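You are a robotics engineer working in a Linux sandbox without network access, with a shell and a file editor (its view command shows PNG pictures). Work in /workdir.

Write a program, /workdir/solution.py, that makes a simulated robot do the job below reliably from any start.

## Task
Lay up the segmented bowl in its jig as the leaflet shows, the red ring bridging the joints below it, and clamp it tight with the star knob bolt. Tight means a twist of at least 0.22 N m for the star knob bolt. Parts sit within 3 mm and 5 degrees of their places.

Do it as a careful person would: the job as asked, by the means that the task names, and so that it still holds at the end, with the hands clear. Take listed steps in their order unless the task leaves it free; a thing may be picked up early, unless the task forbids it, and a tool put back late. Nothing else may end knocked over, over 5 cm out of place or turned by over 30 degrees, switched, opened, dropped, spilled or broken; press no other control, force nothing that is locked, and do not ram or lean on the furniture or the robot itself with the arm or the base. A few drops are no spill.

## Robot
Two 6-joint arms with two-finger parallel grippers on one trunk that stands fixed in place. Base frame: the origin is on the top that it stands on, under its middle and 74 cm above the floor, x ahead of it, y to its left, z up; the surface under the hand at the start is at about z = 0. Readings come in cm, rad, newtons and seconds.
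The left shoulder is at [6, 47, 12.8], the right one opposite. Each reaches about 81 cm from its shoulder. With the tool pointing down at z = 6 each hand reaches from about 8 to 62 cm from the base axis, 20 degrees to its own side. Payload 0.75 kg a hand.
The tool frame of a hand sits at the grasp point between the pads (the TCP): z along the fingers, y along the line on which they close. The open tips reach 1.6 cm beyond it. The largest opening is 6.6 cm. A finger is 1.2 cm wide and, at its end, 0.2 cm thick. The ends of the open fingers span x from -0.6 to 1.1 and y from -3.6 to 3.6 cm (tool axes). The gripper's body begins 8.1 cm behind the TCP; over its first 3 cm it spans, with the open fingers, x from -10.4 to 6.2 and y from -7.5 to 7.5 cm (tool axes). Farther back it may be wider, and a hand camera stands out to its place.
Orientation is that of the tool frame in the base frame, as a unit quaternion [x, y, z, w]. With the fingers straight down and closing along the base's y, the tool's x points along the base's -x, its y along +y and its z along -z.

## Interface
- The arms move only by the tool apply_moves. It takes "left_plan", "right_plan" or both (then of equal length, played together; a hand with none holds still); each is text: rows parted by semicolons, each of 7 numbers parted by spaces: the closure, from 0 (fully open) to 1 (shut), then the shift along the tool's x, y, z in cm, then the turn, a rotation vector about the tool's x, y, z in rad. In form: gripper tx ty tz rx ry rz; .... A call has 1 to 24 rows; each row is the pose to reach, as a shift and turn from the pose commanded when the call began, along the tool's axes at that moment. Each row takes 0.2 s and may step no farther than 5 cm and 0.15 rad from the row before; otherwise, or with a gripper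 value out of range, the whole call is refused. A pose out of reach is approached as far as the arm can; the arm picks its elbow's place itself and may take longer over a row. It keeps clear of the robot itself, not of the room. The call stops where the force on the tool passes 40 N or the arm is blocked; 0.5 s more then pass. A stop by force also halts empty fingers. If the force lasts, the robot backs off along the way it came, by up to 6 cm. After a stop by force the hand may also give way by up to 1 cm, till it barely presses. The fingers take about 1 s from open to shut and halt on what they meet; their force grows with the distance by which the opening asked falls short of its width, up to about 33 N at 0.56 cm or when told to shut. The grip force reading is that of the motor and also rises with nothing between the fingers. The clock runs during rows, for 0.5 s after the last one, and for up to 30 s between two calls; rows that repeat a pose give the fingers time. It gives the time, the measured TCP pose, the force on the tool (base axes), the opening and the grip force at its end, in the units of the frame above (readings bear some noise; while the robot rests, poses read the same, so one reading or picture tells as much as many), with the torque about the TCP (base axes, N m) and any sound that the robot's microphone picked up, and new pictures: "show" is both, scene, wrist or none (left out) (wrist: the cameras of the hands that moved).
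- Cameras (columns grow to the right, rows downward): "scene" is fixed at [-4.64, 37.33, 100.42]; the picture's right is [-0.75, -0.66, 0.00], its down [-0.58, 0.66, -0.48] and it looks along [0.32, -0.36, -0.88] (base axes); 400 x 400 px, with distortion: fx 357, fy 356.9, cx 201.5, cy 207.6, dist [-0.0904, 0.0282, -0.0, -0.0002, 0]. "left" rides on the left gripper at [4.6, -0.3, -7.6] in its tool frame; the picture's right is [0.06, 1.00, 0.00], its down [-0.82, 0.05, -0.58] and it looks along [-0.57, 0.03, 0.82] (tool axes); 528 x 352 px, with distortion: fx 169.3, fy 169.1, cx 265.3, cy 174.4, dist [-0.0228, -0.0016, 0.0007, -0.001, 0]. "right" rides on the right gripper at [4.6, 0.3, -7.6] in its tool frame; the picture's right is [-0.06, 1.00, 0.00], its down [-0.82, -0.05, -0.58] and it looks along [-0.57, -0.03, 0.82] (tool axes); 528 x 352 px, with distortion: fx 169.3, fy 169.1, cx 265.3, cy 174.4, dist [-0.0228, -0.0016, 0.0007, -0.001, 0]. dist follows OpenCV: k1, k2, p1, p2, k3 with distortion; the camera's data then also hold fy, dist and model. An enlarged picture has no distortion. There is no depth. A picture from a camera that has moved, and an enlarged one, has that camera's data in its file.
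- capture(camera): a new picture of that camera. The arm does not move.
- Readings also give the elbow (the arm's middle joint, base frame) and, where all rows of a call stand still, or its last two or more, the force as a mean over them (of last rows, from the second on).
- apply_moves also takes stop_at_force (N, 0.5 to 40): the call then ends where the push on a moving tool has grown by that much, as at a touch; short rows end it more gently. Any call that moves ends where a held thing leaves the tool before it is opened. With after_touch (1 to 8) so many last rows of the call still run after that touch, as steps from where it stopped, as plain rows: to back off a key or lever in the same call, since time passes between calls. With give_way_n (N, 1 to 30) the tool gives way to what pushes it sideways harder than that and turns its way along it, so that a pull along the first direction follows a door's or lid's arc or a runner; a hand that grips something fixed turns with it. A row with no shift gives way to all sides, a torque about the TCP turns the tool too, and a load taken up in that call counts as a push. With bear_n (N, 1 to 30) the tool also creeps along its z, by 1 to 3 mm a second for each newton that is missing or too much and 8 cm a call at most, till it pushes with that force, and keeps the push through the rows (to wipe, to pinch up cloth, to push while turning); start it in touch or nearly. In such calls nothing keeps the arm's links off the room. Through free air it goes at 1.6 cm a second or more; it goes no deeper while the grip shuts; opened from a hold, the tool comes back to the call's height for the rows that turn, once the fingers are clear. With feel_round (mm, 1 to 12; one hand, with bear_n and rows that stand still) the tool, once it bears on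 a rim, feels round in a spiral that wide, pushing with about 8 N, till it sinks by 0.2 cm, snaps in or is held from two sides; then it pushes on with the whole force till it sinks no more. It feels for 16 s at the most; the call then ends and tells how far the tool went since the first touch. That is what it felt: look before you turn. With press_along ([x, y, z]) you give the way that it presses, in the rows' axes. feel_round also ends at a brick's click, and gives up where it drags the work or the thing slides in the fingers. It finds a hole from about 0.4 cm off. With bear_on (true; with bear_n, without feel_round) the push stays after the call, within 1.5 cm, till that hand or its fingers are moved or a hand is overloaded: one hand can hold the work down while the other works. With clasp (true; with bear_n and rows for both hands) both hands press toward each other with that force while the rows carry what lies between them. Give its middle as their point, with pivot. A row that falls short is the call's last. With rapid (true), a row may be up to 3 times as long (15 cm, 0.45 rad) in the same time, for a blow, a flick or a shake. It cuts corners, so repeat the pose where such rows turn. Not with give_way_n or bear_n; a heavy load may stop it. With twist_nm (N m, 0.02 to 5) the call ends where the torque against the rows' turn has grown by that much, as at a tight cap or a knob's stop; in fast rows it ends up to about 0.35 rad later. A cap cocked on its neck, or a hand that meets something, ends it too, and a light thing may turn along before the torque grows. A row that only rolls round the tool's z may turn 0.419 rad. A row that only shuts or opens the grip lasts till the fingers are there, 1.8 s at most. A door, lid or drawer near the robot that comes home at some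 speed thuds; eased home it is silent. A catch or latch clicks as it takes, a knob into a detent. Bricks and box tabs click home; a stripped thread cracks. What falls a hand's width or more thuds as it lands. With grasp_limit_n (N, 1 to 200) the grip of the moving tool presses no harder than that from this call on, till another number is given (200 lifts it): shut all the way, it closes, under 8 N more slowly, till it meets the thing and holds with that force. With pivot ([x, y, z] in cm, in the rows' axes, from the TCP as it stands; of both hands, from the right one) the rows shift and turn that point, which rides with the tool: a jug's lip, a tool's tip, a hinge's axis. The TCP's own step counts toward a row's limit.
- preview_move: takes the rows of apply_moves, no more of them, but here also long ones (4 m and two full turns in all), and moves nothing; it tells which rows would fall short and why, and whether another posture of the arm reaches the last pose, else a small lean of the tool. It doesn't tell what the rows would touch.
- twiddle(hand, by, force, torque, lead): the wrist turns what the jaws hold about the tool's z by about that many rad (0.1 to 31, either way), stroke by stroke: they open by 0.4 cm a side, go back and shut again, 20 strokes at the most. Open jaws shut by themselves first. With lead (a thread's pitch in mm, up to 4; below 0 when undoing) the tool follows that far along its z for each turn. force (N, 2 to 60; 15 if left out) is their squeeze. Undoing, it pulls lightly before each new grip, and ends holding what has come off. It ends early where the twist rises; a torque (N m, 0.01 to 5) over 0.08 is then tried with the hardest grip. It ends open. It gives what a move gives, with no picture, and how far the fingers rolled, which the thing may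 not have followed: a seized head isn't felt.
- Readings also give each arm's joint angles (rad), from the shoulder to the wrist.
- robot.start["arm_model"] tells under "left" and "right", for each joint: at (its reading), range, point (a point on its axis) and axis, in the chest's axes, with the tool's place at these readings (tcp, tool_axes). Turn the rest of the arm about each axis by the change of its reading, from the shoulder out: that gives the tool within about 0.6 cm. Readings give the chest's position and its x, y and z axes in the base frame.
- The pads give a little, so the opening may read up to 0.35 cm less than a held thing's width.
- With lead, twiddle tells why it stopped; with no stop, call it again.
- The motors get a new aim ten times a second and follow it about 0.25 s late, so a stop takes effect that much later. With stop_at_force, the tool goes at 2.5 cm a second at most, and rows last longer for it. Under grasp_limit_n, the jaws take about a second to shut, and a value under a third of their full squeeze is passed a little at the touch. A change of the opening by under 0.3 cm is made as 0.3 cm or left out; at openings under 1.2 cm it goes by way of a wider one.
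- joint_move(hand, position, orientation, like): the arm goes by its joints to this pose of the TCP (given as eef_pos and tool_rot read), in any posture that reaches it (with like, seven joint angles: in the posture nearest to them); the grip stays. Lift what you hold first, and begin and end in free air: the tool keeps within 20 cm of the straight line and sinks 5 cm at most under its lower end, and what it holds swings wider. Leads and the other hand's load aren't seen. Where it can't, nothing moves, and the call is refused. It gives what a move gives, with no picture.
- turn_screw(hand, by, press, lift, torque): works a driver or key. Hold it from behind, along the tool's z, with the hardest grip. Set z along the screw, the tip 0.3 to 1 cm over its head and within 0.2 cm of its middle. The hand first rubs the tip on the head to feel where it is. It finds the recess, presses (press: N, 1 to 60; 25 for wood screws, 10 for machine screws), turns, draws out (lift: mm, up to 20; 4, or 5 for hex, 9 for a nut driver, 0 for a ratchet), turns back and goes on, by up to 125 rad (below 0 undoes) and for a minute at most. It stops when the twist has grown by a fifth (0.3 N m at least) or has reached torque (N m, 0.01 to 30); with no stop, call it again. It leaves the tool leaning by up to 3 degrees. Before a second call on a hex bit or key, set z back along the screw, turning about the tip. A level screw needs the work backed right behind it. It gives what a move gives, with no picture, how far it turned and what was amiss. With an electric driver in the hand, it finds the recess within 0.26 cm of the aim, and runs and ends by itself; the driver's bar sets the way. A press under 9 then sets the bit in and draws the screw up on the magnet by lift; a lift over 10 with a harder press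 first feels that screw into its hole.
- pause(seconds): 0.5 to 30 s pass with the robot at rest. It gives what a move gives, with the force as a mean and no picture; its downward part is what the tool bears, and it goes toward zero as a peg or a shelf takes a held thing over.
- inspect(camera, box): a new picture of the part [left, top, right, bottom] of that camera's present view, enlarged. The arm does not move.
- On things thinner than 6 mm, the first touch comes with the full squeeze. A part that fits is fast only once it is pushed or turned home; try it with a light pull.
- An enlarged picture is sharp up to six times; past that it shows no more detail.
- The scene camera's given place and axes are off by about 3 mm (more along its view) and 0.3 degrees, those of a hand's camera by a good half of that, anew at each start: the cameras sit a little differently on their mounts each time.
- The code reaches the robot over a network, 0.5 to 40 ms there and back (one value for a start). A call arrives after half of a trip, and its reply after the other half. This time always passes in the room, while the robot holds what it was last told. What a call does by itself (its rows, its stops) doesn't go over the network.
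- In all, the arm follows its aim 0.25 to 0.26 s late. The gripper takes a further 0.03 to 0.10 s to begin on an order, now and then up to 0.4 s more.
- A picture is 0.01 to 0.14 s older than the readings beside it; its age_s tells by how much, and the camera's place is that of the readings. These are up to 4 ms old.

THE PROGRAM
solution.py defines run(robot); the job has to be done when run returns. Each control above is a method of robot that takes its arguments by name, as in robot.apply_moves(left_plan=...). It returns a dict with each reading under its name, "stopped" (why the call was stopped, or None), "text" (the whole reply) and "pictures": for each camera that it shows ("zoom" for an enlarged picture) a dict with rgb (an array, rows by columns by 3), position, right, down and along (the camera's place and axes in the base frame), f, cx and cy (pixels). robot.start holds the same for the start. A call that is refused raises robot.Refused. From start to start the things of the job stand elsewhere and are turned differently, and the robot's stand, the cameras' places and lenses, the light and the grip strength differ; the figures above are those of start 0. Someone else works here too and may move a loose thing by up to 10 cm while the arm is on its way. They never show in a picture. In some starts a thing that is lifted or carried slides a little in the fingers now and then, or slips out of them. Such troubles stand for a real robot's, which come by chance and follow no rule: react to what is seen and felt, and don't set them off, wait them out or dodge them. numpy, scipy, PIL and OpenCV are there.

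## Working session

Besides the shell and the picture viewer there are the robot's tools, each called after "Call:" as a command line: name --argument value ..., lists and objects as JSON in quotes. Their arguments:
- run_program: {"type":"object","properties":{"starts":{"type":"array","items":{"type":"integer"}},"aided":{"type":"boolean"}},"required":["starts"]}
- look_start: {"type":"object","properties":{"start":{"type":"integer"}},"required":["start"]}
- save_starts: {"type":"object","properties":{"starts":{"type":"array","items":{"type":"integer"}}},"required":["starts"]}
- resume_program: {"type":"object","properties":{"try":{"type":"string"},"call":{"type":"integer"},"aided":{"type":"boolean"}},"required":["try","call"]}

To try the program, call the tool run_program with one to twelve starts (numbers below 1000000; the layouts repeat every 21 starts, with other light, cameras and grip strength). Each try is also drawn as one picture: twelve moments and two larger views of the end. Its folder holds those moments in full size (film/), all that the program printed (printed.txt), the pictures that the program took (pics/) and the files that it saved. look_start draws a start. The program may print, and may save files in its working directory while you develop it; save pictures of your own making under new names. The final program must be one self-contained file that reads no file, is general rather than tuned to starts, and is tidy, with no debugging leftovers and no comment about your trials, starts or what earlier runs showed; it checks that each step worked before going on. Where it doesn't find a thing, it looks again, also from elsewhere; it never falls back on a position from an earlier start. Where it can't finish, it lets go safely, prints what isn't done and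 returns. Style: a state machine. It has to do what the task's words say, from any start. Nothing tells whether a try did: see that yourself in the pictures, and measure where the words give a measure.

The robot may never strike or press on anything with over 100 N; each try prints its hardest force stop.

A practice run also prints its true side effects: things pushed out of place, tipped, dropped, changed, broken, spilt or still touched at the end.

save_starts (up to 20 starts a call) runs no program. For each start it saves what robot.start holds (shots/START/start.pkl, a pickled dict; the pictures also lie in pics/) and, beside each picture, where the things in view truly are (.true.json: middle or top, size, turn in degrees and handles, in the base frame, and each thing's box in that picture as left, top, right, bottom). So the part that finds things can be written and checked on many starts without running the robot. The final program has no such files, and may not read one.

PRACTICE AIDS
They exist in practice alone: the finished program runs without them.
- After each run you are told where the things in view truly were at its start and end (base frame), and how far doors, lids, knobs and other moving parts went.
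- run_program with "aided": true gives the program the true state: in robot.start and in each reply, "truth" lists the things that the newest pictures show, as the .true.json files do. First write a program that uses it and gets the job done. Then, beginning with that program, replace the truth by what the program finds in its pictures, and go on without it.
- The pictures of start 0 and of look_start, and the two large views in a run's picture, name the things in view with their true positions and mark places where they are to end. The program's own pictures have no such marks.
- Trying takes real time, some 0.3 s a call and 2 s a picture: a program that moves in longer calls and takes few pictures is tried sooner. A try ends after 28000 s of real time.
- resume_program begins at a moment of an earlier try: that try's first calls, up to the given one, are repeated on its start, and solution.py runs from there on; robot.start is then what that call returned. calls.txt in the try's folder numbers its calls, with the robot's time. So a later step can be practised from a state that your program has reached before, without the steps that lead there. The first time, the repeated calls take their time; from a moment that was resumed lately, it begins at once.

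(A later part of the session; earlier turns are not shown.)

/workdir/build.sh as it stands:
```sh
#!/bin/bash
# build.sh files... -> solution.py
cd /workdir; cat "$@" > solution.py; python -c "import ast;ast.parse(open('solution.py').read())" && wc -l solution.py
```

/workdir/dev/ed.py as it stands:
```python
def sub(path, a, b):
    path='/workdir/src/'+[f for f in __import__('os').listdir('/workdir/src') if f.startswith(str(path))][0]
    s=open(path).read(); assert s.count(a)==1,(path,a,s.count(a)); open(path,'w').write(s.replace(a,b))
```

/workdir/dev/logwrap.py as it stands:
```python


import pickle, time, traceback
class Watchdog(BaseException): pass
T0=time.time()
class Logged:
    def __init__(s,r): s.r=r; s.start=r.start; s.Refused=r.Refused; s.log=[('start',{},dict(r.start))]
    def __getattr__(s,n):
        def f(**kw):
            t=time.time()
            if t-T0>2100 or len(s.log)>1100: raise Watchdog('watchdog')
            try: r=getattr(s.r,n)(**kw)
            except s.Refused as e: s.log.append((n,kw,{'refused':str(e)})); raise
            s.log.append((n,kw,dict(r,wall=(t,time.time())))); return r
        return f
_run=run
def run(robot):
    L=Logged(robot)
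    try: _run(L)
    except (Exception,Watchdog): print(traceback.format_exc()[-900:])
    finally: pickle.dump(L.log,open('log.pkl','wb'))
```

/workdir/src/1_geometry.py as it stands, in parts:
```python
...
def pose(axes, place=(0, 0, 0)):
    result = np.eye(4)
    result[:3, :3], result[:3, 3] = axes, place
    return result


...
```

```bash
cd /workdir && cat src/3_shapes.py src/4_vision.py
```

```text
# ------------------------------------------------------------------------------------------- shapes

# Heights in the jig, from the table up.
FLOOR, RIM, RING, FOOT, SPACER = 1.6, 2.2, 2.0, 2.8, 1.6
RIM_APOTHEM = 8.67
BIG_WIDTH, BIG_LENGTH, RED_WIDTH, RED_LENGTH = 3.4, 7.06, 3.2, 6.14
SHANK, HUB, KNOB = 9.33, 0.67, 1.6
TIP = SHANK + HUB + KNOB / 2
STACK = FLOOR + 2 * RING + FOOT + SPACER
CLAMPED = STACK + HUB + KNOB / 2


class Shape:
    """A thing's solid pieces, and points along the edges that a camera can see on it.

    Each edge point has a direction and the normals of the two faces that meet there. A point with a
    radius stands for the outline of a rod, and one marked as a line for a drawn line.
    """

    def __init__(self):
        self.samples, self.solids = np.zeros((0, 14)), []
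        self.corners, self.skin = np.zeros((0, 3)), np.zeros((0, 3))

    def edge(self, start, end, face, other_face, radius=0.0, line=False):
        start, end = np.array(start, float), np.array(end, float)
        count = max(1, round(norm(end - start) / 0.4))
        places = start + np.outer(0.07 + 0.86 * (np.arange(count) + 0.5) / count, end - start)
        rest = np.tile(np.r_[unit(end - start), face, other_face, radius, line], (count, 1))
        self.samples = np.vstack([self.samples, np.c_[places, rest]])
        return self

    def loop(self, outline, z, face=None, hollow=False):
        """The edge round a level outline, where its wall meets a face or stands on something."""
        for start, end in zip(outline, np.roll(outline, -1, axis=0)):
            wall = np.cross(np.r_[unit(end - start), 0], Z) * (-1 if hollow else 1)
            self.edge(np.r_[start, z], np.r_[end, z], wall, wall if face is None else face)
        return self

    def solid(self, points):
        self.solids.append((np.array(points, float), hull(points)))
        self.corners = np.vstack([self.corners, points])
        return self

    def prism(self, outline, low, high):
        walls = np.cross(np.c_[unit(np.roll(outline, -1, axis=0) - outline), np.zeros(len(outline))], Z)
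        for corner, wall, last_wall in zip(outline, walls, np.roll(walls, 1, axis=0)):
            self.edge(np.r_[corner, low], np.r_[corner, high], wall, last_wall)
        return self.loop(outline, high, Z).loop(outline, low, -Z).solid(extrude(outline, low, high))

    def cylinder(self, radius, low, high, bottom=-Z, top=Z):
        outline = polygon(radius * 1.003, 12 * int(np.clip(radius * 1.2, 1, 6)))
        for side in (-radius, radius):
            self.edge(Z * low, Z * high, Z, Z, radius=side)
        return self.loop(outline, high, top).loop(outline, low, bottom).solid(extrude(polygon(radius, 16), low, high))

    def hole(self, radius, z):
        return self.loop(polygon(radius * 1.03, 12), z, Z, hollow=True)

    def filling(self):
        """Some points spread through the thing's bulk."""
        points = np.random.default_rng(0).uniform(self.corners.min(axis=0), self.corners.max(axis=0), (2000, 3))
        return points[np.min([outside(planes, points) for _, planes in self.solids], axis=0) < 0][:90]

    def coloured_at(self, outline, z):
        """Sets the points at which the thing's colour is read."""
        self.skin = np.c_[outline, np.full(len(outline), z)]
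        return self


def segment_shape(width, length):
    inner = length / 2 - width * np.tan(EIGHTH / 2)
    outline = np.array([(width, -length), (width, length), (-width, 2 * inner), (-width, -2 * inner)]) / 2
    inside = [(x, y) for x in (-0.9, 0, 0.9) for y in np.linspace(-1.5, 1.5, 5)]
    return Shape().prism(outline, -RING / 2, RING / 2).coloured_at(inside, RING / 2)


def bolt_shape(lobes):
    """The star knob bolt. Without lobes, it serves at any turn about its axis."""
    star = polygon(1, 36) * (1 + lobes * np.cos(np.arange(36) * 60 * DEG))[:, None]
    shape = Shape().solid(extrude(polygon(1.9, 16), -0.5, 0.6)).loop(1.72 * star, KNOB / 2, Z).loop(2.01 * star, -0.5, -Z)
    return shape.cylinder(0.9, SHANK - TIP, -KNOB / 2, top=None).cylinder(0.4, -TIP, SHANK - TIP, top=None)


def jig_shape():
    inner, outer = (polygon(apothem / np.cos(EIGHTH / 2), 8, EIGHTH / 2) for apothem in (RIM_APOTHEM, 10.03))
    shape = Shape().loop(outer, RIM, Z).loop(inner, RIM, Z, hollow=True).hole(0.93, FLOOR)
    for i in range(8):
        shape.solid(extrude([inner[i - 1], inner[i], outer[i - 1], outer[i]], 0, RIM))
        shape.edge(np.r_[inner[i] * 0.34, FLOOR], np.r_[inner[i] * 0.93, FLOOR], Z, Z, line=True)
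    return shape.solid(extrude(outer, 0, FLOOR)).coloured_at(polygon(9.4, 24), RIM)


def leaflet_shape():
    """The leaflet leans back on a stand; its origin is the middle of its lower edge."""
    shape = Shape().edge((0, -21, 0), (0, 21, 0), Z, Z).edge((0, -21, 0), (12, -21, 29), -X, -X)
    shape.edge((0, 21, 0), (12, 21, 29), -X, -X)
    return shape.solid([(x, y, z) for x, z in ((0, 0), (12, 29), (20, 0)) for y in (-21, 21)])


SHAPES = {
    "dark": segment_shape(BIG_WIDTH, BIG_LENGTH),
    "pale": segment_shape(BIG_WIDTH, BIG_LENGTH),
    "red": segment_shape(RED_WIDTH, RED_LENGTH),
    "foot": Shape().cylinder(6, 0, 1.4).cylinder(2.3, 1.4, FOOT).hole(0.5, FOOT).coloured_at(polygon(4.4, 16), 1.4),
    "spacer": Shape().cylinder(1.7, 0, SPACER).hole(0.49, SPACER).coloured_at(polygon(1.1, 12), SPACER),
    "bolt": bolt_shape(0),
    "block": Shape().prism(polygon(2.2 * np.sqrt(2), 4, EIGHTH), 0, 4.5).coloured_at(polygon(1.5, 12), 4.5),
    "jig": jig_shape(),
    "leaflet": leaflet_shape(),
}
STAR_BOLT = bolt_shape(0.081)
SEGMENTS = ("dark", "pale", "red")
WANTED = Counter(dark=4, pale=4, red=8, foot=1, spacer=1, bolt=1, block=1)

# How each kind lies on a level top, and the turn about the upright after which it looks the same.
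RESTS = {kind: np.eye(4) for kind in SHAPES}
RESTS.update({kind: shift(z=RING / 2) for kind in SEGMENTS}, bolt=shift(z=1.85) @ turn(-Y * 82.3 * DEG))
PERIODS = {kind: 2 * np.pi for kind in SHAPES}
PERIODS.update(foot=0, spacer=0, block=2 * EIGHTH, jig=EIGHTH)

# Doubts about a thing's pose: a fixed one, one flat on the table, one that lies anyhow, one that was
# just set down, and (in the tool's axes) one between the pads.
FIXED = spread(0, 0, 0, 0, 0, 0)
LOOSE = spread(0.4, 0.4, 0, 0, 0, 0.08)
ASTRAY = spread(0.4, 0.4, 0.3, 0.15, 0.15, 0.15)
SET_DOWN = spread(0.3, 0.3, 0.05, 0.015, 0.015, 0.05)
GRIPPED = spread(0.4, 0.15, 0.3, 0.025, 0.08, 0.025)


def laid_flat(kind, frame):
    """The nearest pose in which such a thing lies on the table."""
    upright = frame @ inv(RESTS[kind])
    return level(*upright[:2, 3], 0, yaw_of(upright)) @ RESTS[kind]


def finger(opening, side):
    """The corners of one finger in the tool frame."""
    corners = np.array([(0.77, 0, 1.6), (-0.27, 0, 1.6), (0.77, 0.2, 1.6), (-0.27, 0.2, 1.6), (0.89, 0.72, 0.6),
                        (2.35, 0.8, -4.45), (2.25, 3.24, -4.1), (2.15, 3.1, -5.4), (-2.3, 3.1, -5.4),
                        (-3.3, 1.0, -5.2), (-2.1, 0, -5.9), (2.0, 0, -5.9)])
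    return (corners + Y * opening / 2) * [1, side, 1]


def fingertip_shape(opening):
    shape = Shape()
    for side in (-1, 1):
        near, far, along_near, along_far = (np.array(
            [(0.772, 0, 1.6), (-0.266, -0.01, 1.6), (0.887, 0.723, 0.6), (-0.971, 0.179, -0.4)])
            + Y * opening / 2) * [1, side, 1]
        for start, end in ((near, far), (near, along_near), (far, along_far)):
            for third in range(3):
                shape.edge(start + (end - start) * third / 3, start + (end - start) * (third + 1) / 3, -Z, -Z)
    return shape


class Thing:
    """A part or a fixture, where it is, and how surely it was recognised (its merit)."""

    def __init__(self, kind, frame, doubt=LOOSE, shape=None):
        self.kind, self.pose, self.doubt = kind, frame, doubt
        self.shape, self.merit = shape or SHAPES[kind], 1.0
        self.slot, self.in_hand = None, None

    @property
    def place(self):
        return self.pose[:3, 3]

    @property
    def astray(self):
        return self.doubt is ASTRAY

    def corners(self):
        return apply(self.pose, self.shape.corners)

    def solids(self):
        back = inv(self.pose)
        return [planes @ back for _, planes in self.shape.solids]


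# ------------------------------------------------------------------------------------------- vision

Edges = namedtuple("Edges", "points pixels normals offsets contrast weights")


def sample(image, pixels):
    """The image's values at these pixels, which may come in any arrangement."""
    flat = np.float32(pixels).reshape(-1, 2)
    grid = np.resize(flat, (len(flat) // 1024 + 1, 1024, 2))
    values = cv2.remap(image, grid, None, cv2.INTER_LINEAR, borderMode=cv2.BORDER_REPLICATE)
    return values.reshape(-1, *image.shape[2:])[:len(flat)].reshape(*pixels.shape[:-1], *image.shape[2:])


class View:
    """A picture and the pose of its camera. A hand's view also knows where the fingers are in it."""

    def __init__(self, picture, arm=None):
        self.rgb = np.float32(picture["rgb"])
        self.size = np.array(self.rgb.shape[1::-1])
        self.focal = np.array([picture["f"], picture.get("fy", picture["f"])])
        self.centre = np.array([picture["cx"], picture["cy"]])
        self.lens = np.array(picture.get("dist", np.zeros(5)), float)
        self.arm, self.blind = arm, np.zeros(self.rgb.shape[:2], np.uint8)
        self.pose, self.doubt = arm.camera() if arm else (camera_pose(picture), None)
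        smooth = np.log(cv2.GaussianBlur(self.rgb, (0, 0), 0.8) + 8)
        self.colour, self.warmth, self.light = smooth, smooth[..., 0] - smooth[..., 2], smooth.mean(axis=2)
        self.tone = np.dstack([self.warmth, self.light])
        if arm:
            self.opening = arm.width()
            for side in (-1, 1):
                self.blind_out(finger(self.opening, side), side)

    def blind_out(self, corners, side):
        """Marks what a finger and its carriage hide."""
        tip, knee = self.project(apply(self.tool, corners[:2])), self.project(apply(self.tool, corners[[6, 9]]))
        aside, below = self.focal * [2 * side, 0], self.focal * [0, 2]
        outline = [*tip, knee[0], knee[0] + aside, knee[0] + aside + below, knee[1] + below, knee[1]]
        area = cv2.fillPoly(np.zeros_like(self.blind), [np.int32(outline)], 1)
        margin = int(self.focal[0] / 30) * 2 + 1
        self.blind |= cv2.dilate(area, np.ones((margin, margin), np.uint8))

    @property
    def eye(self):
        return self.pose[:3, 3]

    @property
    def tool(self):
        return self.pose @ inv(self.arm.mount)

    def project(self, points):
        local = (points - self.eye) @ self.pose[:3, :3]
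        x, y = (np.clip(local[..., i] / np.maximum(local[..., 2], 1e-3), -2.3, 2.3) for i in (0, 1))
        k1, k2, p1, p2, _ = self.lens
        square = np.minimum(x * x + y * y, 5)
        radial = 1 + k1 * square + k2 * square ** 2
        bent = [x * radial + 2 * p1 * x * y + p2 * (square + 2 * x * x),
                y * radial + 2 * p2 * x * y + p1 * (square + 2 * y * y)]
        return np.stack(bent, axis=-1) * self.focal + self.centre

    def ground(self, pixels, z):
        """Where the rays through these pixels meet the level z."""
        matrix = np.c_[np.r_[np.diag(self.focal), [[0, 0]]], np.r_[self.centre, 1]]
        plain = cv2.undistortPoints(np.float64(pixels).reshape(-1, 1, 2), matrix, self.lens)[:, 0]
        rays = np.c_[plain, np.ones(len(plain))] @ self.pose[:3, :3].T
        points = self.eye + rays * (z - self.eye[2]) / np.minimum(rays[:, 2:], -1e-3)
        return points.reshape(*np.shape(pixels)[:-1], 3)

    def plan(self, z):
        """The point at this level that each pixel shows."""
        return self.ground(np.dstack(np.meshgrid(*map(np.arange, self.size))), z)

    def scale(self, point):
        """Pixels to the centimetre at this point."""
        return self.focal[0] / np.maximum((point - self.eye) @ self.pose[:3, 2], 1.0)

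    def box(self, points, margin=0):
        """The part of the picture that these points lie in."""
        pixels = self.project(points)
        return np.clip([pixels.min(axis=0) - margin, pixels.max(axis=0) + margin], 0, self.size).ravel()

    def shows(self, points, solids=()):
        """Which of these points are in the picture, with neither a finger nor a solid before them."""
        pixels = self.project(points)
        shown = ((pixels > 3) & (pixels < self.size - 4)).all(axis=1)
        if self.arm and shown.any():
            column, row = np.int32(pixels[shown]).T
            between = np.abs(apply(inv(self.tool), points[shown])[:, 1]) < self.opening / 2 + 0.25
            shown[shown] = (between & (row < self.centre[1] + 0.92 * self.focal[1])) | (self.blind[row, column] == 0)
        for planes in solids:
            if not shown.any():
                break
            here, there = points[shown] @ planes[:, :3].T + planes[:, 3] + 0.02, planes @ np.r_[self.eye, 1] + 0.02
            with np.errstate(divide="ignore", invalid="ignore"):
                crossing = here / (here - there)
            enters = np.where(here > there, crossing, 0.004).max(axis=1)
            leaves = np.where(here < there, crossing, 1.0).min(axis=1)
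            shown[shown] = np.maximum(enters, 0.004) > leaves
        return shown

    def edge_points(self, thing):
        """The thing's edge points that face the camera, with their directions and line marks."""
        samples, axes = thing.shape.samples, thing.pose[:3, :3]
        points, along, radius = apply(thing.pose, samples[:, :3]), samples[:, 3:6] @ axes.T, samples[:, 12:13]
        sight = unit(self.eye - points)
        facing = np.maximum(*((samples[:, i:i + 3] @ axes.T * sight).sum(axis=1) for i in (6, 9))) > 0.1
        keep = facing | (radius[:, 0] != 0)
        points = points + radius * unit(np.cross(along, sight))
        return points[keep], along[keep], samples[keep, 13] > 0

    def edges(self, points, along, is_line, reach):
        """Seeks across each edge point, this many pixels either way, for the edge in the picture."""
        pixels = self.project(points)
        runs = (self.project(points + 0.01 * along) - pixels) * 40
        normals = unit(runs) @ [[0, 1], [-1, 0]]
        steps = np.arange(-reach - 2, reach + 2.01, 0.5)
        across = pixels[:, None] + steps[:, None] * normals[:, None]
        profile = np.mean([sample(self.rgb, across + s * unit(runs)[:, None]) for s in (-1.2, 0, 1.2)], axis=0)
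        step = norm(profile[:, 5:-1] + profile[:, 4:-2] - profile[:, 2:-4] - profile[:, 1:-5], axis=2) / 2
        grey = profile.sum(axis=2) / np.sqrt(3)
        valley = (grey[:, 6:] + grey[:, :-6]) / 2 - grey[:, 3:-3]
        strength = np.where(is_line[:, None], valley * (np.minimum(grey[:, 6:], grey[:, :-6]) > grey[:, 3:-3]), step)
        steps, middle = steps[4:-4], strength[:, 1:-1]
        peaks = (middle >= strength[:, :-2]) & (middle > strength[:, 2:]) & (middle > 4)
        merit = peaks * np.clip(middle, 0, 40) ** 0.7 * np.exp(-0.5 * (steps / (0.6 * reach)) ** 2)
        best = merit.argmax(axis=1)
        before, peak, after = (strength[np.arange(len(best)), best + i] for i in range(3))
        offsets = steps[best] + 0.25 * (before - after) / np.minimum(before - 2 * peak + after, -1e-6)
        contrast = np.where(merit.max(axis=1) > 0, peak, 0)
        return Edges(points, pixels, normals, offsets, contrast, np.minimum(norm(runs, axis=1) / 3, 1))

    def slopes(self, edges, origin):
        """How far each edge moves in the picture for a small motion of its thing about the origin."""
        by_shift = np.stack([((self.project(edges.points + 1e-3 * axis) - edges.pixels) * edges.normals).sum(axis=1)
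                             for axis in np.eye(3)], axis=1) * 1e3
        return np.c_[by_shift, np.cross(edges.points - origin, by_shift)]

    def visible_edges(self, things, others=()):
        """The edge points in plain view of each of these things."""
        found = []
        for thing in things:
            points, along, is_line = self.edge_points(thing)
            shown = self.shows(points, [s for o in (*things, *others) if self.may_hide(o, thing) for s in o.solids()])
            found.append((points[shown], along[shown], is_line[shown]))
        return found

    def may_hide(self, other, thing):
        if not other.shape.solids or not thing.shape.solids:
            return False
        a, b = self.project(other.corners()), self.project(thing.corners())
        return (a.min(axis=0) < b.max(axis=0)).all() and (b.min(axis=0) < a.max(axis=0)).all()

    def fit(self, things, others=(), reaches=(6, 4, 3, 2, 2), camera=False):
        """Moves the things, within their doubt, and if asked the camera, till their edges meet the
        picture's. Returns the share of each thing's edges that was found, None for one out of view."""
        starts = [self.pose] + [thing.pose for thing in things]
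        prior = inv(block_diag(self.doubt if camera else FIXED, *(thing.doubt for thing in things)))
        moved, support = np.zeros(len(prior)), [None] * len(things)
        if camera:
            moved[:6] = self.aim(things)
            self.pose = nudge(self.pose, moved[:6])
        for reach in reaches:
            seen = {i: self.edges(*found, reach) for i, found in enumerate(self.visible_edges(things, others))
                    if len(found[0]) >= 8}
            if not seen:
                break
            slopes = []
            for i, edges in seen.items():
                slopes.append(np.zeros((len(edges.points), len(prior))))
                slopes[-1][:, :6] = -self.slopes(edges, self.eye)
                slopes[-1][:, 6 * i + 6:6 * i + 12] = self.slopes(edges, things[i].place)
            slopes, edges = np.vstack(slopes), Edges(*map(np.concatenate, zip(*seen.values())))
            step = np.zeros(len(prior))
            for tolerance in np.maximum(0.45, 0.5 * reach * 0.75 ** np.arange(5)):
                misfit = (edges.offsets - slopes @ step) / tolerance
                weights = edges.weights * np.minimum(edges.contrast / 20, 1) / (1 + misfit ** 2) ** 2 / (2 * tolerance) ** 2
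                information = slopes.T @ (slopes * weights[:, None]) + prior
                step = np.linalg.solve(information, slopes.T @ (weights * edges.offsets) - prior @ moved)
            moved = moved + step
            self.pose = nudge(starts[0], moved[:6])
            for i, thing in enumerate(things):
                thing.pose = nudge(starts[i + 1], moved[6 * i + 6:6 * i + 12])
            met = (np.abs(edges.offsets - slopes @ step) < 1) * np.minimum(edges.contrast / 8, 1)
            shares = np.split(met, np.cumsum([len(e.points) for e in seen.values()])[:-1])
            support = [None] * len(things)
            for i, share in zip(seen, shares):
                support[i] = np.average(share, weights=seen[i].weights + 1e-6)
        if camera and any(support):
            self.doubt = inv(information)[:6, :6]
        return support

    def best_fit(self, thing, starts, others=(), reaches=(6, 4, 3, 2, 2)):
        """Fits the thing from one start after another, till one fits well. Returns its share of edges."""
        best = (0, thing.pose)
        for thing.pose in starts:
            best = max(best, (self.fit([thing], others, reaches)[0] or 0, thing.pose), key=lambda found: found[0])
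            if best[0] > 0.85:
                break
        support, thing.pose = best
        return support

    def aim(self, things):
        """The motion of the camera, among all that its doubt allows, that best lays edges on edges."""
        points, along, is_line = map(np.concatenate, zip(*self.visible_edges(things)))
        if np.sum(~is_line) < 20:
            return np.zeros(6)
        edges = self.edges(points[~is_line], along[~is_line], is_line[~is_line], 1)
        slopes, root = -self.slopes(edges, self.eye), np.linalg.cholesky(self.doubt)
        _, spreads, ways = np.linalg.svd(slopes @ root / np.sqrt(len(slopes)), full_matrices=False)
        grids = [np.linspace(-3, 3, 1 + 2 * min(int(1.8 * s), 12)) if s > 0.56 else [0] for s in spreads[:4]]
        trials = np.array(list(itertools.product(*grids)))
        trials = trials[norm(trials, axis=1) < 3.6] @ ways[:4] @ root.T
        across = edges.pixels[:, None] + np.arange(-90, 91)[:, None] * edges.normals[:, None]
        profile = sample(cv2.GaussianBlur(self.rgb, (0, 0), 2), across)
        strength = np.minimum(norm(np.gradient(profile, axis=1), axis=2), 12) * edges.weights[:, None]
        merit = sum(row[np.clip(np.int32(trials @ slope + 90.5), 0, 180)] for row, slope in zip(strength, slopes))
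        return trials[merit.argmax()]

    def outline(self, corners):
        """Pixels a little inside and a little outside the silhouette of a convex piece."""
        ring = cv2.convexHull(np.float32(self.project(corners)))[:, 0]
        sides = np.roll(ring, -1, axis=0) - ring
        ends = np.cumsum(norm(sides, axis=1))
        stations = (np.arange(40) + 0.5) / 40 * ends[-1]
        side = np.searchsorted(ends, stations)
        pixels = ring[side] + sides[side] - unit(sides[side]) * (ends[side] - stations)[:, None]
        outward = unit(sides[side]) @ [[0, -1], [1, 0]] * max(2.2, 0.2 * self.scale(corners.mean(axis=0)))
        return np.array([pixels - outward, pixels + outward])

    def tint(self, thing):
        """How much redder, yellower and lighter the thing's top is than the table round it."""
        inner, outer = self.outline(thing.corners())
        top, around = (np.log(np.median(sample(self.rgb, pixels), axis=0) + 8)
                       for pixels in (self.project(apply(thing.pose, thing.shape.skin)), 2 * outer - inner))
        red, green, blue = top - around
        return red - green, green - blue, green

    def open_to(self, pixels):
        return ((pixels > 0) & (pixels < self.size - 1)).all(axis=-1) & (sample(self.blind, pixels) == 0)

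    def standout(self, thing, offsets=np.zeros((1, 3))):
        """How much of the thing's silhouette shows (up to 1), when shifted by each of these offsets."""
        moves = (self.project(thing.place + offsets) - self.project(thing.place))[:, None]
        if thing.kind == "bolt":
            return np.minimum(self.rod(thing, moves), self.contrast(thing.corners()[:32], moves, "bolt") + 0.15)
        return self.contrast(thing.corners(), moves, thing.kind)

    def contrast(self, corners, moves, kind):
        """How far the inside of a silhouette differs from the outside in the way that this kind does."""
        pixels = self.outline(corners)[:, None] + moves
        warmer, lighter = np.moveaxis(np.subtract(*sample(self.tone, pixels)), -1, 0)
        if kind == "bolt":
            merit = -lighter / 0.15
        elif kind in ("jig", "spacer", "pale"):
            merit = lighter / 0.3 + warmer.clip(0) / 0.2 * (kind == "pale")
        else:
            merit = warmer / 0.15 + lighter.clip(0, 0.3) / 0.35
        return (np.tanh(merit) * self.open_to(pixels[1])).mean(axis=1)

    def rod(self, bolt, moves):
        """How well a thin rod shows along the bolt's shank, and ends at its tip."""
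        axis = apply(bolt.pose, np.outer(np.r_[np.linspace(0.4, SHANK - 1.5, 12), -1, -1.6, -2.2] - TIP, Z))
        sideways = unit(np.cross(bolt.pose[:3, 2], self.eye - axis))
        pixels = self.project(axis + np.multiply.outer([-0.85, 0.85, -0.2, 0, 0.2], sideways))[:, None] + moves
        left, right, *middle = sample(self.light, pixels)
        ridge = np.abs(middle - (left + right) / 2).max(axis=0) - 0.7 * np.abs(left - right)
        merit = np.tanh(ridge.clip(0) / 0.12) * self.open_to(pixels[3])
        return merit[:, :12].mean(axis=1) - 0.3 * merit[:, 12:].mean(axis=1)

    def match(self, kind, seed, span, rest=None):
        """The best place and turn for a thing of this kind that lies on the table near the seed."""
        rest = RESTS[kind] if rest is None else rest
        grid = np.linspace(-span, span, min(1 + 2 * int(span / 0.25), 21))
        offsets = np.array([(x, y, 0) for x in grid for y in grid])
        best = (-1, None)
        for yaw in np.arange(0, max(PERIODS[kind], 0.01), (3 if kind == "bolt" else 9) * DEG):
            thing = Thing(kind, level(*seed[:2], 0, yaw) @ rest)
            merits = self.standout(thing, offsets)
            if merits.max() > best[0]:
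                thing.pose = shift(*offsets[merits.argmax()]) @ thing.pose
                best = (merits.max(), thing)
        return best

    def paint(self, mask, thing, margin=0.3):
        """Clears the thing's silhouette from a mask."""
        if ((thing.corners() - self.eye) @ self.pose[:3, 2]).max() > 1:
            ring = np.int32(cv2.convexHull(np.float32(self.project(thing.corners()))))
            cv2.fillPoly(mask, [ring], 0)
            cv2.polylines(mask, [ring], True, 0, min(int(2 * margin * self.scale(thing.place)) + 3, 25))

    def seeds(self, mask, z, least):
        """The middles of a mask's patches that are at least so many cm across, the thickest first.
        What the caller clears from the mask meanwhile is left out."""
        for _ in range(40):
            depth = cv2.distanceTransform(np.pad(mask, 1), cv2.DIST_L2, 3)[1:-1, 1:-1]
            _, thickest, _, pixel = cv2.minMaxLoc(depth)
            if thickest < 2:
                return
            point = self.ground(np.array(pixel), z)
            cv2.circle(mask, pixel, int(thickest * 1.3) + 1, 0, -1)
            if 2 * thickest > least * self.scale(point):
                yield point
```

```bash
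cd /workdir/dev && cat common.py ed.py r1.py replay.py pics.py && time timeout 500 python t24.py 4
```

```text
import glob,pickle,json,sys,time
for f in sorted(glob.glob('/workdir/src/*.py')): exec(compile(open(f).read(),f,'exec'))
np.set_printoptions(precision=2,suppress=True,linewidth=200)
def tile(ims,cols,name='a',size=None):
    h=max(i.shape[0] for i in ims); w=max(i.shape[1] for i in ims)
    ims=[np.pad(i,((0,h-i.shape[0]),(0,w-i.shape[1]),(0,0))) for i in ims]; ims+=[ims[0]*0]*(-len(ims)%cols)
    im=np.vstack([np.hstack(ims[i:i+cols]) for i in range(0,len(ims),cols)])
    if size: im=cv2.resize(im,None,fx=size,fy=size,interpolation=cv2.INTER_AREA)
    cv2.imwrite(f'/workdir/v/{name}.png',im[:,:,::-1])
def load(p): return pickle.load(open(sorted(glob.glob('/workdir/runs/'+p+'/log.pkl'))[-1],'rb'))
def draw(view,things,k=2,others=(),gain=1.0):
    im=np.uint8(np.clip(view.rgb*gain,0,255)); im[...,2]=np.where(view.blind>0,im[...,2]//2+70,im[...,2]); im=cv2.resize(im,None,fx=k,fy=k,interpolation=cv2.INTER_CUBIC)
    for t,(p,_,_) in zip(things,view.visible_edges(things,others)):
        for u in view.project(p): cv2.circle(im,tuple(int(v) for v in ((u+.5)*k-.5)*16),12,(0,255,0),-1,cv2.LINE_AA,4)
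        if len(p): cv2.putText(im,t.kind[:2],tuple(int(v) for v in view.project(p).mean(0)*k),0,.4,(0,255,255),1)
    return im
class Fake:
    Refused=KeyError
    def __init__(s,L): s.start=L[0][2]
def truth(s):
    out=[]
    for c in('scene','left','right'):
        for t in json.load(open(f'/workdir/shots/{s%21}/pics/000_{c}.true.json'))['things']:
            k='foot' if 'foot' in t['name'] else t['name'].split()[0]
            if k in SHAPES and not any(norm(o.place[:2]-t['centre'][:2])<1 for o in out): out.append(Thing(k,level(*t['centre'][:2],0,t['yaw']*DEG)@RESTS[k]))
    return out
def sub(path, a, b):
    path='/workdir/src/'+[f for f in __import__('os').listdir('/workdir/src') if f.startswith(str(path))][0]
    s=open(path).read(); assert s.count(a)==1,(path,a,s.count(a)); open(path,'w').write(s.replace(a,b))
from replay import *
G={}; ims=[]
def hook(J,n,i0):
    m=J.move; d=G['difference']; inv=np.linalg.inv; S=np.array([10,10,10,57.3,57.3,57.3]); r=J.link.readings
    if n=='survey': print('survey',dict(J.world.missing()),[(t.kind,t.place[:2].round().tolist(),round(float(t.merit),2)) for t in J.world.things if t.merit<.85]); return
    if not m or n=='choose': return
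    v=J.views[-1]; t=m.thing; s=f'{J.R.i:4d} {n:9s}{t.kind:6s}{m.arm.name[0]} '
    if n in('approach','carry','check') and v.i>i0:
        s+=f'sup {v.support.get(t) or 0:.2f} jig {v.support.get(J.world.jig) or 0:.2f} cam {d(v.pose,v.prior)*S} '
        ims.append(draw(v,[J.world.jig,*J.world.things],2,crop=(120,60,410,320),label=n,gain=1.3))
    if n=='approach': s+=f'stand {v.standout(t)[0]:.2f}'
    if n=='approach': s+=f' {m.grasp.use} {t.place} {G["yaw_of"](t.pose)*57.3:.0f}'
    if n=='grip': s+=f'w {m.arm.width()} {d(t.in_hand,m.grasp.in_hand)*S if t.in_hand is not None else ""}'
    if n=='carry': s+=f'inhand {d(t.in_hand,m.grasp.in_hand)*S}'
    if n=='seat': s+=f'calls {J.R.i-i0} at {d(inv(m.target)@m.arm.tool()@t.in_hand,np.eye(4))*S} F {r[m.arm.name+"_wrist_force"]}'
    if n=='check': s+=f'off {d(inv(m.target)@t.pose,np.eye(4))*S}'
    print(s)
J=replay(sys.argv[1],hook,G=G)
a,b=(int(x) for x in sys.argv[2:4]) if len(sys.argv)>2 else (0,9)
tile(ims[a:b],3,size=.8)
# replays a run's log through that run's own solution.py (or src with cur=True), calling hook(job,state_name,i) after each state
import glob,pickle,sys,time,numpy as np,cv2
np.set_printoptions(precision=2,suppress=True,linewidth=220)
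class End(BaseException): pass
class Replay:
    class Refused(Exception): pass
    def __init__(s,L): s.L=L; s.i=0; s.start=L[0][2]
    def __getattr__(s,n):
        def f(**kw):
            if s.i+1>=len(s.L): raise End('log ends')
            if s.L[s.i+1][0]!=n: raise End(f'diverged at {s.i+1}: {n} vs {s.L[s.i+1][0]}')
            s.i+=1; r=s.L[s.i][2]
            if 'refused' in r: raise s.Refused(r['refused'])
            return r
        return f
def replay(run,hook=None,cur=False,G=None,quiet=False):
    d=sorted(glob.glob('/workdir/runs/'+run))[-1]; L=pickle.load(open(d+'/log.pkl','rb')); G={} if G is None else G
    if cur:
        for f in sorted(glob.glob('/workdir/src/*.py')): exec(compile(open(f).read(),f,'exec'),G)
    else: exec(compile(open(d+'/solution.py').read().split('import pickle, time, traceback')[0],d+'/solution.py','exec'),G)
    R=Replay(L); J=G['Job'](R); J.R=R; J.views=[]; pic=J.world.picture
    if quiet: G['print']=lambda *a,**k: None
    def picture(*a,**k):
        v=pic(*a,**k); v.i=R.i; v.prior=v.pose; J.views=J.views[-3:]+[v]; return v
    J.world.picture=picture
    import inspect
    names=[n for n in G['Job'].__dict__ if callable(G['Job'].__dict__[n]) and f'self.{n}' in ''.join(l for l in open(d+'/solution.py').read().replace(f'self.{n}(','').splitlines(True)) and n!='run']
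    for n in names:
        def mk(n,f):
            def w():
                i0=R.i
                try: return f()
                finally:
                    if hook: hook(J,n,i0)
            w.__name__=n; return w
        setattr(J,n,mk(n,getattr(J,n)))
    try: J.run()
    except End as e: print('END',e)
    return J
def tile(ims,cols,name='a',size=None):
    h=max(i.shape[0] for i in ims); w=max(i.shape[1] for i in ims)
    ims=[np.pad(i,((0,h-i.shape[0]),(0,w-i.shape[1]),(0,0))) for i in ims]; ims+=[ims[0]*0]*(-len(ims)%cols)
    im=np.vstack([np.hstack(ims[i:i+cols]) for i in range(0,len(ims),cols)])
    if size: im=cv2.resize(im,None,fx=size,fy=size,interpolation=cv2.INTER_AREA)
    cv2.imwrite(f'/workdir/v/{name}.png',im[:,:,::-1])
def draw(view,things,k=2,others=(),gain=1.0,crop=None,label=''):
    im=np.uint8(np.clip(view.rgb*gain,0,255)); im=cv2.resize(im,None,fx=k,fy=k,interpolation=cv2.INTER_CUBIC)
    for t,(p,_,_) in zip(things,view.visible_edges(things,others)):
        for u in view.project(p): cv2.circle(im,tuple(int(v) for v in ((u+.5)*k-.5)*16),10,(0,255,0),-1,cv2.LINE_AA,4)
    if crop: im=im[int(crop[1]*k):int(crop[3]*k),int(crop[0]*k):int(crop[2]*k)].copy()
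    cv2.putText(im,f'{getattr(view,"i","")} {label}',(3,14),0,.5,(255,255,0),1); return im
# pics.py RUN first last [cols]: list calls and tile the hand pictures in that range
from replay import *
L=pickle.load(open(sorted(glob.glob('/workdir/runs/'+sys.argv[1]))[-1]+'/log.pkl','rb')); a,b=int(sys.argv[2]),int(sys.argv[3]); ims=[]
for i,(n,k,r) in list(enumerate(L))[a:b]:
    if n in('capture','inspect'):
        im=list(r['pictures'].values())[0]['rgb'].copy(); cv2.putText(im,str(i),(3,16),0,.6,(255,255,0),2); ims.append(im)
    elif 'refused' in r: print(i,n,r)
    else:
        h=k.get('hand') or ('left' if 'left_plan' in k else 'right'); print(i,n[:5],h[0],r['time'],r[h+'_eef_pos'],'w',r[h+'_grip_width'],r[h+'_grip_force'],'F',r[h+'_wrist_force'],(r['stopped'] or '')[:90])
if ims: tile(ims[:12],3,size=.8)
4 [27. -3.] 10 dR0 dR12 dR0 dL12 pL0 pL0 pR12 pR24sl*7,-32>13,-29 pR0 rR0 rL0 rL0 rL0*29,3>35,9 rL0 rL0*29,3>35,9 rL0 rL0*29,3>35,9 rL0 rL0*29,3>35,9 rL0 rL0*29,3>35,9 rL0 rL0*29,3>35,9 rL0 rL0*29,3>35,9 rL0 rL0*29,3>35,9 rL0 rL0*29,3>35,9 rL0 rL0*29,3>35,9 rL0 rL0*29,3>35,9 rL0 rL0*29,3>35,9 rL0 rL0*29,3>35,9 rL0 rL0*29,3>35,9 rL0 rL0*29,3>35,9
real	0m10.939s
user	0m10.666s
sys	0m0.108s
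```

```bash
cd /workdir/dev && python - <<'E'
from ed import sub
sub(7,'''        self.kind, self.pose, self.tries = kind, frame, 0
''','''        self.kind, self.pose, self.tries = kind, frame, 0
        self.layer = round(frame[2, 3])
''')
sub(7,"return thing.slot.pose[2, 3] > slot.pose[2, 3] and","return thing.slot.layer > slot.layer and")
sub(7,"if other.slot.pose[2, 3] == slot.pose[2, 3]]","if other.slot.layer == slot.layer]")
E
nproc; (for s in "0 1 2 3" "4 5 6 7" "8 9 10 11" "12 13 14 15" "16 17 18 19"; do timeout 500 python t24.py $s & done; wait) 2>&1 | sort -n
```

```text
2
0 [32. -7.] 11 dR0 dR0 dR12 dL12 pL12 pR12 pR0 pL12 rL0 rR12 rR12 rR12 rL12 rL12 rL24 ? fL15
1 [32. -8.] 13 dR0 dR0 dL0 dL24 pR0 pR0 pL12 pL12 rL0 rL12 rR12 rR12 rR0 rR24 rL24 rR24sl*8,-31>11,-28 rR12
2 [31. -6.] 14 dR0 dR24 dR24 dL32sl*6,23>6,23 dL36*6,23>38,9 dL0 pL0 pR0 pR0 pR24 rR0 rR12 rR12 rR0 rR12 rL0 rR0 rR12
3 [31. -6.] 12 dL0 dL12 dR12 dR12 pR0 pR12 pR12 pL12 rL0 rL12 rL12 rR12 rR0 rR0 rL24 rR32sl*8,-33>10,-30 rR24
4 [27. -3.] 15 dR0 dR12 dR0 dL12 pL0 pL0 pR12 pR24sl*7,-32>13,-29 pR0 rR0 rL0 rL0 rL12 rL36 rR36 rL32sl*10,8>10,8 rL24 rR24sl*7,-23>7,-23 rR24*7,-23>26,-18 rR0
5 [32. -8.] 14 dR12 dR12 dR12 dR16sl*7,-26>10,-26 dR12 pR0 pR12 pL0 pL12 rL12 rL0 rR12 rR0 rR12 rR12 rR0 rL12
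6 no jig
7 [27.  3.] 19 dR0 dR12 dL12 dL32sl*3,18>9,18 dL24*9,18>17,15 dL0 pL0 pL12 pR12 pR24sl*7,-24>7,-24 pR24 rR12 rR12 rL0 rL0 rL0 rR12 rR24 rL24sl*11,7>11,7 rL24*11,7>23,18 rL0
8 [32. -7.] 12 dR0 dR0 dR0 dL0 pL0 pR0 pR0 pL12 rL0 rL0 rL0 rR0 rR12 rR12 rR16sl*14,-12>14,-12 rR12 rL16sl*13,11>13,11 rL24
9 [32.  4.] 12 dR0 dR0 dL0 dL12 pL0 pL0 pR0 pL36 rL0 rL12 rL0 rL12 rR0 rR12 rR0 rR24
10 [32.  3.] 13 dR0 dR12 dR12 dL12 pL0 pL0 pR0 pR0 rR0 rR12 rR0 rR12 rL0 rL0 rL0 rL12
11 [32.  3.] 12 dR0 dR0 dL0 dL12 pR0 pR0 pL12 pL12 rL0 rL0 rL24 rR0 rR12 rL12 rR16sl*21,-44>21,-44 rR24 ? fL0
12 [33. -3.] 12 dR0 dR12 dL0 dL12 pL0 pL0 pR0 pR0 rR0 rR12 rR12 rL0 rL0 rL12 rR12 rR32sl*12,-5>12,-5 rR36
13 [31.  3.] 13 dR0 dL0 dL0 dR16sl*8,-27>8,-27 dR12 pR12 pR12 pL12 pR24 rR0 rR0 rR0 rL0 rL12 rL0 rR12 rL16sl*48,1>48,1 rL12*48,1>32,18 rL0
14 [32. -7.] 12 dL0 dL0 dR36 dR16sl*48,-15>48,-15 dR12 pR0 pR12 pL12 pL12 rL0 rR0 rR12 rR0 rR12 rR12 rL24 rL36
15 [32. -7.] 12 dL0 dR0 dR12 dR12 pR0 pL0 pR24 pL16sl*59,21>59,21 pL12*59,21>26,6 pL12 rL0 rR0 rR12 rR0 rR0 rR24 rL12 rL12
16 [31. -7.] 13 dR0 dR0 dL0 dL12 pL0 pR12 pR24 pR24sl*20,-50>20,-50 pR24*20,-50>32,-21 pR0 rR0 rR12 rR0 rL0 rL0 rR12 rR0 rL0*29,6>32,9 rL0
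17 [32.  3.] 12 dL0 dL0 dR0 dR0 pR0 pR0 pL0 pL0 rL0 rL0 rR0 rR0 rR24 rL12 rL36 rL24
18 [32.  2.] 12 dR0 dR12 dL12 dL0 pL12 pR0 pL24 pR12 rR12 rR0 rR12 rL0 rL0 rL12 rR24 rL48*18,38>20,12 rL0
19 [32. -7.] 13 dL0 dL12 dR0*44,-5>32,-24 dR0 dR30*56,-35>32,-24 dR0 pR0 pL12 pL12 pR0 rR0 rR12 rR12 rL0 rL0 rL0 rR24 rR24sl*14,2>14,2 rL24
```

```bash
cd /workdir && ./build.sh src/*.py dev/logwrap.py
```

```text
1951 solution.py
```

Call:
run_program --starts '[28]'

```text
start 28: the program ran to its end; ended at 312 s after 167 calls; force stops 0; side effects: none; picture: runs/021_start28/film.png
truly, at the start (base frame, cm): dark segment middle [3.3, 17.5, 1.0], turned -162.0 degrees; pale segment middle [7.0, -24.0, 1.0], turned -174.0 degrees; dark segment middle [11.0, 26.2, 1.0], turned 80.0 degrees; pale segment middle [26.3, 22.9, 1.0], turned 23.0 degrees; dark segment middle [31.2, -26.0, 1.0], turned -160.0 degrees; pale segment middle [21.4, 39.8, 1.0], turned 19.0 degrees; dark segment middle [41.7, -23.1, 1.0], turned 70.0 degrees; pale segment middle [31.9, -43.8, 1.0], turned -170.0 degrees; red segment middle [22.2, -30.0, 1.0], turned -14.0 degrees; red segment middle [37.0, 15.5, 1.0], turned -55.0 degrees; red segment middle [10.9, 7.0, 1.0], turned -13.0 degrees; red segment middle [40.1, -5.0, 1.0], turned -53.0 degrees; red segment middle [47.1, 35.5, 1.0], turned -78.0 degrees; red segment middle [19.5, -39.6, 1.0], turned -47.0 degrees; red segment middle [10.8, -11.3, 1.0], turned 77.0 degrees; red segment middle [36.9, 23.2, 1.0], turned -89.0 degrees
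truly, at the end (base frame, cm): dark segment middle [-3.9, 16.8, 1.0], turned 173.0 degrees; pale segment middle [7.0, -24.0, 1.0], turned -174.0 degrees; dark segment middle [26.5, 9.9, 2.6], turned 90.0 degrees; pale segment middle [26.3, 22.9, 1.0], turned 23.0 degrees; dark segment middle [33.4, 3.0, 2.6], turned 0.0 degrees; pale segment middle [21.4, 39.8, 1.0], turned 19.0 degrees; dark segment middle [26.5, -3.9, 2.6], turned -90.0 degrees; pale segment middle [31.9, -43.8, 1.0], turned -170.0 degrees; red segment middle [22.2, -30.0, 1.0], turned -14.0 degrees; red segment middle [37.0, 15.5, 1.0], turned -55.0 degrees; red segment middle [10.9, 7.0, 1.0], turned -13.0 degrees; red segment middle [40.1, -5.0, 1.0], turned -53.0 degrees; red segment middle [47.1, 35.5, 1.0], turned -78.0 degrees; red segment middle [19.5, -39.6, 1.0], turned -47.0 degrees; red segment middle [10.8, -11.3, 1.0], turned 77.0 degrees; red segment middle [36.9, 23.2, 1.0], turned -89.0 degrees
slide: the left arm stopped (stopped in row 4 (left hand): the held thing left the tool; the commanded pose is now the measured one)
slide: the left arm stopped (stopped in row 3 (left hand): the held thing left the tool; the commanded pose is now the measured one)
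grip: the left arm stopped (left hand out of reach, approached as far as the arm can: row 3 (row 3: the arm would meet the robot's body; short by 0.4 cm and 0.0 rad))
examine: the left arm stopped (left hand out of reach, approached as far as the arm can: row 5 (row 5: the arm would meet the robot's body; short by 0.6 cm and 0.052 rad))
slide: the left arm stopped (stopped in row 1 (left hand): the held thing left the tool; the commanded pose is now the measured one)
choose: no dark part can be brought to its place
choose: no dark part can be brought to its place
choose: no dark part can be brought to its place
choose: no dark part can be brought to its place
choose: no dark part can be brought to its place
choose: no dark part can be brought to its place
choose: no dark part can be brought to its place
choose: no dark part can be brought to its place
choose: no dark part can be brought to its place
choose: no dark part can be brought to its place
choose: no dark part can be brought to its place
choose: no dark part can be brought to its place
choose: no dark part can be brought to its place
choose: no dark part can be brought to its place
choose: no dark part can be brought to its place
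choose: no dark part can be brought to its place
choose: no dark part can be brought to its place
choose: no dark part can be brought to its place
choose: no dark part can be brought to its place
choose: no dark part can be brought to its place
choose: no dark part can be brought to its place
choose: no dark part can be brought to its place
Not done: 1 dark part(s) not in place.
Not done: 4 pale part(s) not in place.
Not done: 8 red part(s) not in place.
Not done: 1 foot part(s) not in place.
Not done: 1 spacer part(s) not in place.
Not done: 1 bolt part(s) not in place.
Not done: the bowl is not clamped.
```

```bash
cd /workdir/dev && python r1.py 021* 3 12 | cut -c1-220 && ls ../runs/021_start28
```

```text
survey {'pale': 1} [('bolt', [20.0, -18.0], 0.8)]
  36 approach dark  l sup 1.00 jig 0.00 cam [ 0.26 -0.28  0.13  0.16  0.15  0.02] stand 0.98 seat [11.88 26.02  1.  ] 80
  40 grip     dark  l w 3.28 [-1.11  0.   -0.93  0.04 -0.18 -0.09]
  42 carry    dark  l sup 0.00 jig 0.95 cam [ 0.62 -0.19  0.12 -0.11  0.01  0.03] inhand [-0.15 -0.19 -1.68  0.21 -1.75  0.03]
  46 seat     dark  l calls 4 at [ 0.2   0.67  0.66  0.15  0.15 -0.06] F [1.8, -4.7, 0.3]
  48 release  dark  l 
  49 check    dark  l sup 1.00 jig 1.00 cam [ 0.17 -0.1   0.23 -0.14  0.02  0.01] off [-0.22 -0.2   0.66  0.2   0.16  0.01]
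  52 approach dark  r sup 1.00 jig 0.00 cam [-0.58 -0.57  0.98  0.09 -0.14  0.02] stand 0.96 seat [ 42.41 -23.39   1.  ] 69
  56 grip     dark  r w 3.28 [-0.14  0.   -0.36  0.05 -0.09  0.1 ]
  59 carry    dark  r sup 0.00 jig 0.94 cam [-0.08 -0.34 -0.33  0.04  0.04  0.01] inhand [-0.3  -0.12 -0.75  0.03 -0.61 -0.16]
  63 seat     dark  r calls 4 at [ 0.4  -0.27  0.65  0.08  0.08  0.18] F [0.5, 3.6, -0.9]
  65 release  dark  r 
  66 check    dark  r sup 0.79 jig 0.95 cam [ 0.01 -0.16 -0.03 -0.01  0.01  0.  ] off [ 0.25  0.5   0.61  0.27  0.09 -0.13]
  69 approach dark  r sup 1.00 jig 0.00 cam [ 0.26 -0.29  0.18  0.14 -0.07  0.  ] stand 0.99 seat [ 31.93 -26.2    1.  ] -160
  73 grip     dark  r w 3.28 [-0.52  0.    0.57  0.   -0.07  0.03]
  76 carry    dark  r sup 0.00 jig 0.98 cam [-0.34  0.38  0.35  0.05 -0.07  0.06] inhand [-1.16 -0.3   0.81 -0.13  0.09 -0.07]
  83 seat     dark  r calls 7 at [ 0.56  0.66 -0.33 -0.17  0.06  0.17] F [-3.3, -3.6, 0.6]
  85 release  dark  r 
  86 check    dark  r sup 0.85 jig 0.91 cam [-0.03  0.22 -0.14 -0.   -0.03  0.05] off [ 0.81  0.35 -0.37 -0.12 -0.07  0.46]
  89 approach dark  l sup 1.00 jig 0.00 cam [ 0.11  0.12 -0.14  0.04  0.05 -0.01] stand 0.99 slide [ 4.03 17.25  1.  ] -162
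  91 grip     dark  l w 6.58 
  93 slide    dark  l 
  95 release  dark  l 
  96 check    dark  l sup 0.07 jig 0.92 cam [ 0.09  0.15 -0.1  -0.11 -0.08  0.11] off [ 24.97   6.24  -0.     0.     0.   146.38]
  99 approach dark  l sup 0.96 jig 0.00 cam [-0.01  0.33  0.08  0.1  -0.07 -0.  ] stand 0.99 slide [ 2.6  16.69  1.  ] -166
 101 grip     dark  l w 6.6 
 103 slide    dark  l 
slide: the left arm stopped (stopped in row 4 (left hand): the held thing left the tool; the commanded pose is now the measured one)
 106 recover  dark  l 
 115 approach dark  l sup 0.94 jig 0.00 cam [ 0.05  0.11 -0.1   0.05  0.02  0.01] stand 0.99 slide [ 1.34 16.32  1.  ] -177
 117 grip     dark  l w 6.6 
 119 slide    dark  l 
slide: the left arm stopped (stopped in row 3 (left hand): the held thing left the tool; the commanded pose is now the measured one)
 122 recover  dark  l 
 131 approach dark  l sup 0.95 jig 0.00 cam [ 0.06  0.02 -0.12 -0.   -0.02  0.  ] stand 0.99 slide [ 0.13 16.71  1.  ] 178
 133 grip     dark  l w 6.58 
grip: the left arm stopped (left hand out of reach, approached as far as the arm can: row 3 (row 3: the arm would meet the robot's body; short by 0.4 cm and 0.0 rad))
 135 recover  dark  l 
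examine: the left arm stopped (left hand out of reach, approached as far as the arm can: row 5 (row 5: the arm would meet the robot's body; short by 0.6 cm and 0.052 rad))
 144 approach dark  l sup 0.95 jig 0.00 cam [ 0.04  0.02 -0.12 -0.01 -0.04  0.  ] stand 0.99 slide [ 0.09 16.71  1.  ] 178
 146 grip     dark  l w 6.58 
 148 slide    dark  l 
 150 release  dark  l 
 151 check    dark  l sup 0.22 jig 0.75 cam [-0.45  0.64 -0.63 -0.24 -0.1   0.12] off [ -18.45    3.71    0.     -0.      0.   -156.35]
 153 approach dark  l sup 0.98 jig 0.00 cam [-0.06 -0.03 -0.25  0.   -0.04  0.  ] stand 0.94 slide [-1.67 16.92  1.  ] 178
 155 grip     dark  l w 6.6 
 156 slide    dark  l 
slide: the left arm stopped (stopped in row 1 (left hand): the held thing left the tool; the commanded pose is now the measured one)
 159 recover  dark  l 
choose: no dark part can be brought to its place
choose: no dark part can be brought to its place
choose: no dark part can be brought to its place
choose: no dark part can be brought to its place
choose: no dark part can be brought to its place
choose: no dark part can be brought to its place
choose: no dark part can be brought to its place
choose: no dark part can be brought to its place
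choose: no dark part can be brought to its place
choose: no dark part can be brought to its place
choose: no dark part can be brought to its place
choose: no dark part can be brought to its place
choose: no dark part can be brought to its place
choose: no dark part can be brought to its place
choose: no dark part can be brought to its place
choose: no dark part can be brought to its place
choose: no dark part can be brought to its place
choose: no dark part can be brought to its place
choose: no dark part can be brought to its place
choose: no dark part can be brought to its place
choose: no dark part can be brought to its place
choose: no dark part can be brought to its place
Not done: 1 dark part(s) not in place.
Not done: 4 pale part(s) not in place.
Not done: 8 red part(s) not in place.
Not done: 1 foot part(s) not in place.
Not done: 1 spacer part(s) not in place.
Not done: 1 bolt part(s) not in place.
Not done: the bowl is not clamped.
calls.txt
film
film.png
log.pkl
pics
printed.txt
solution.py
```

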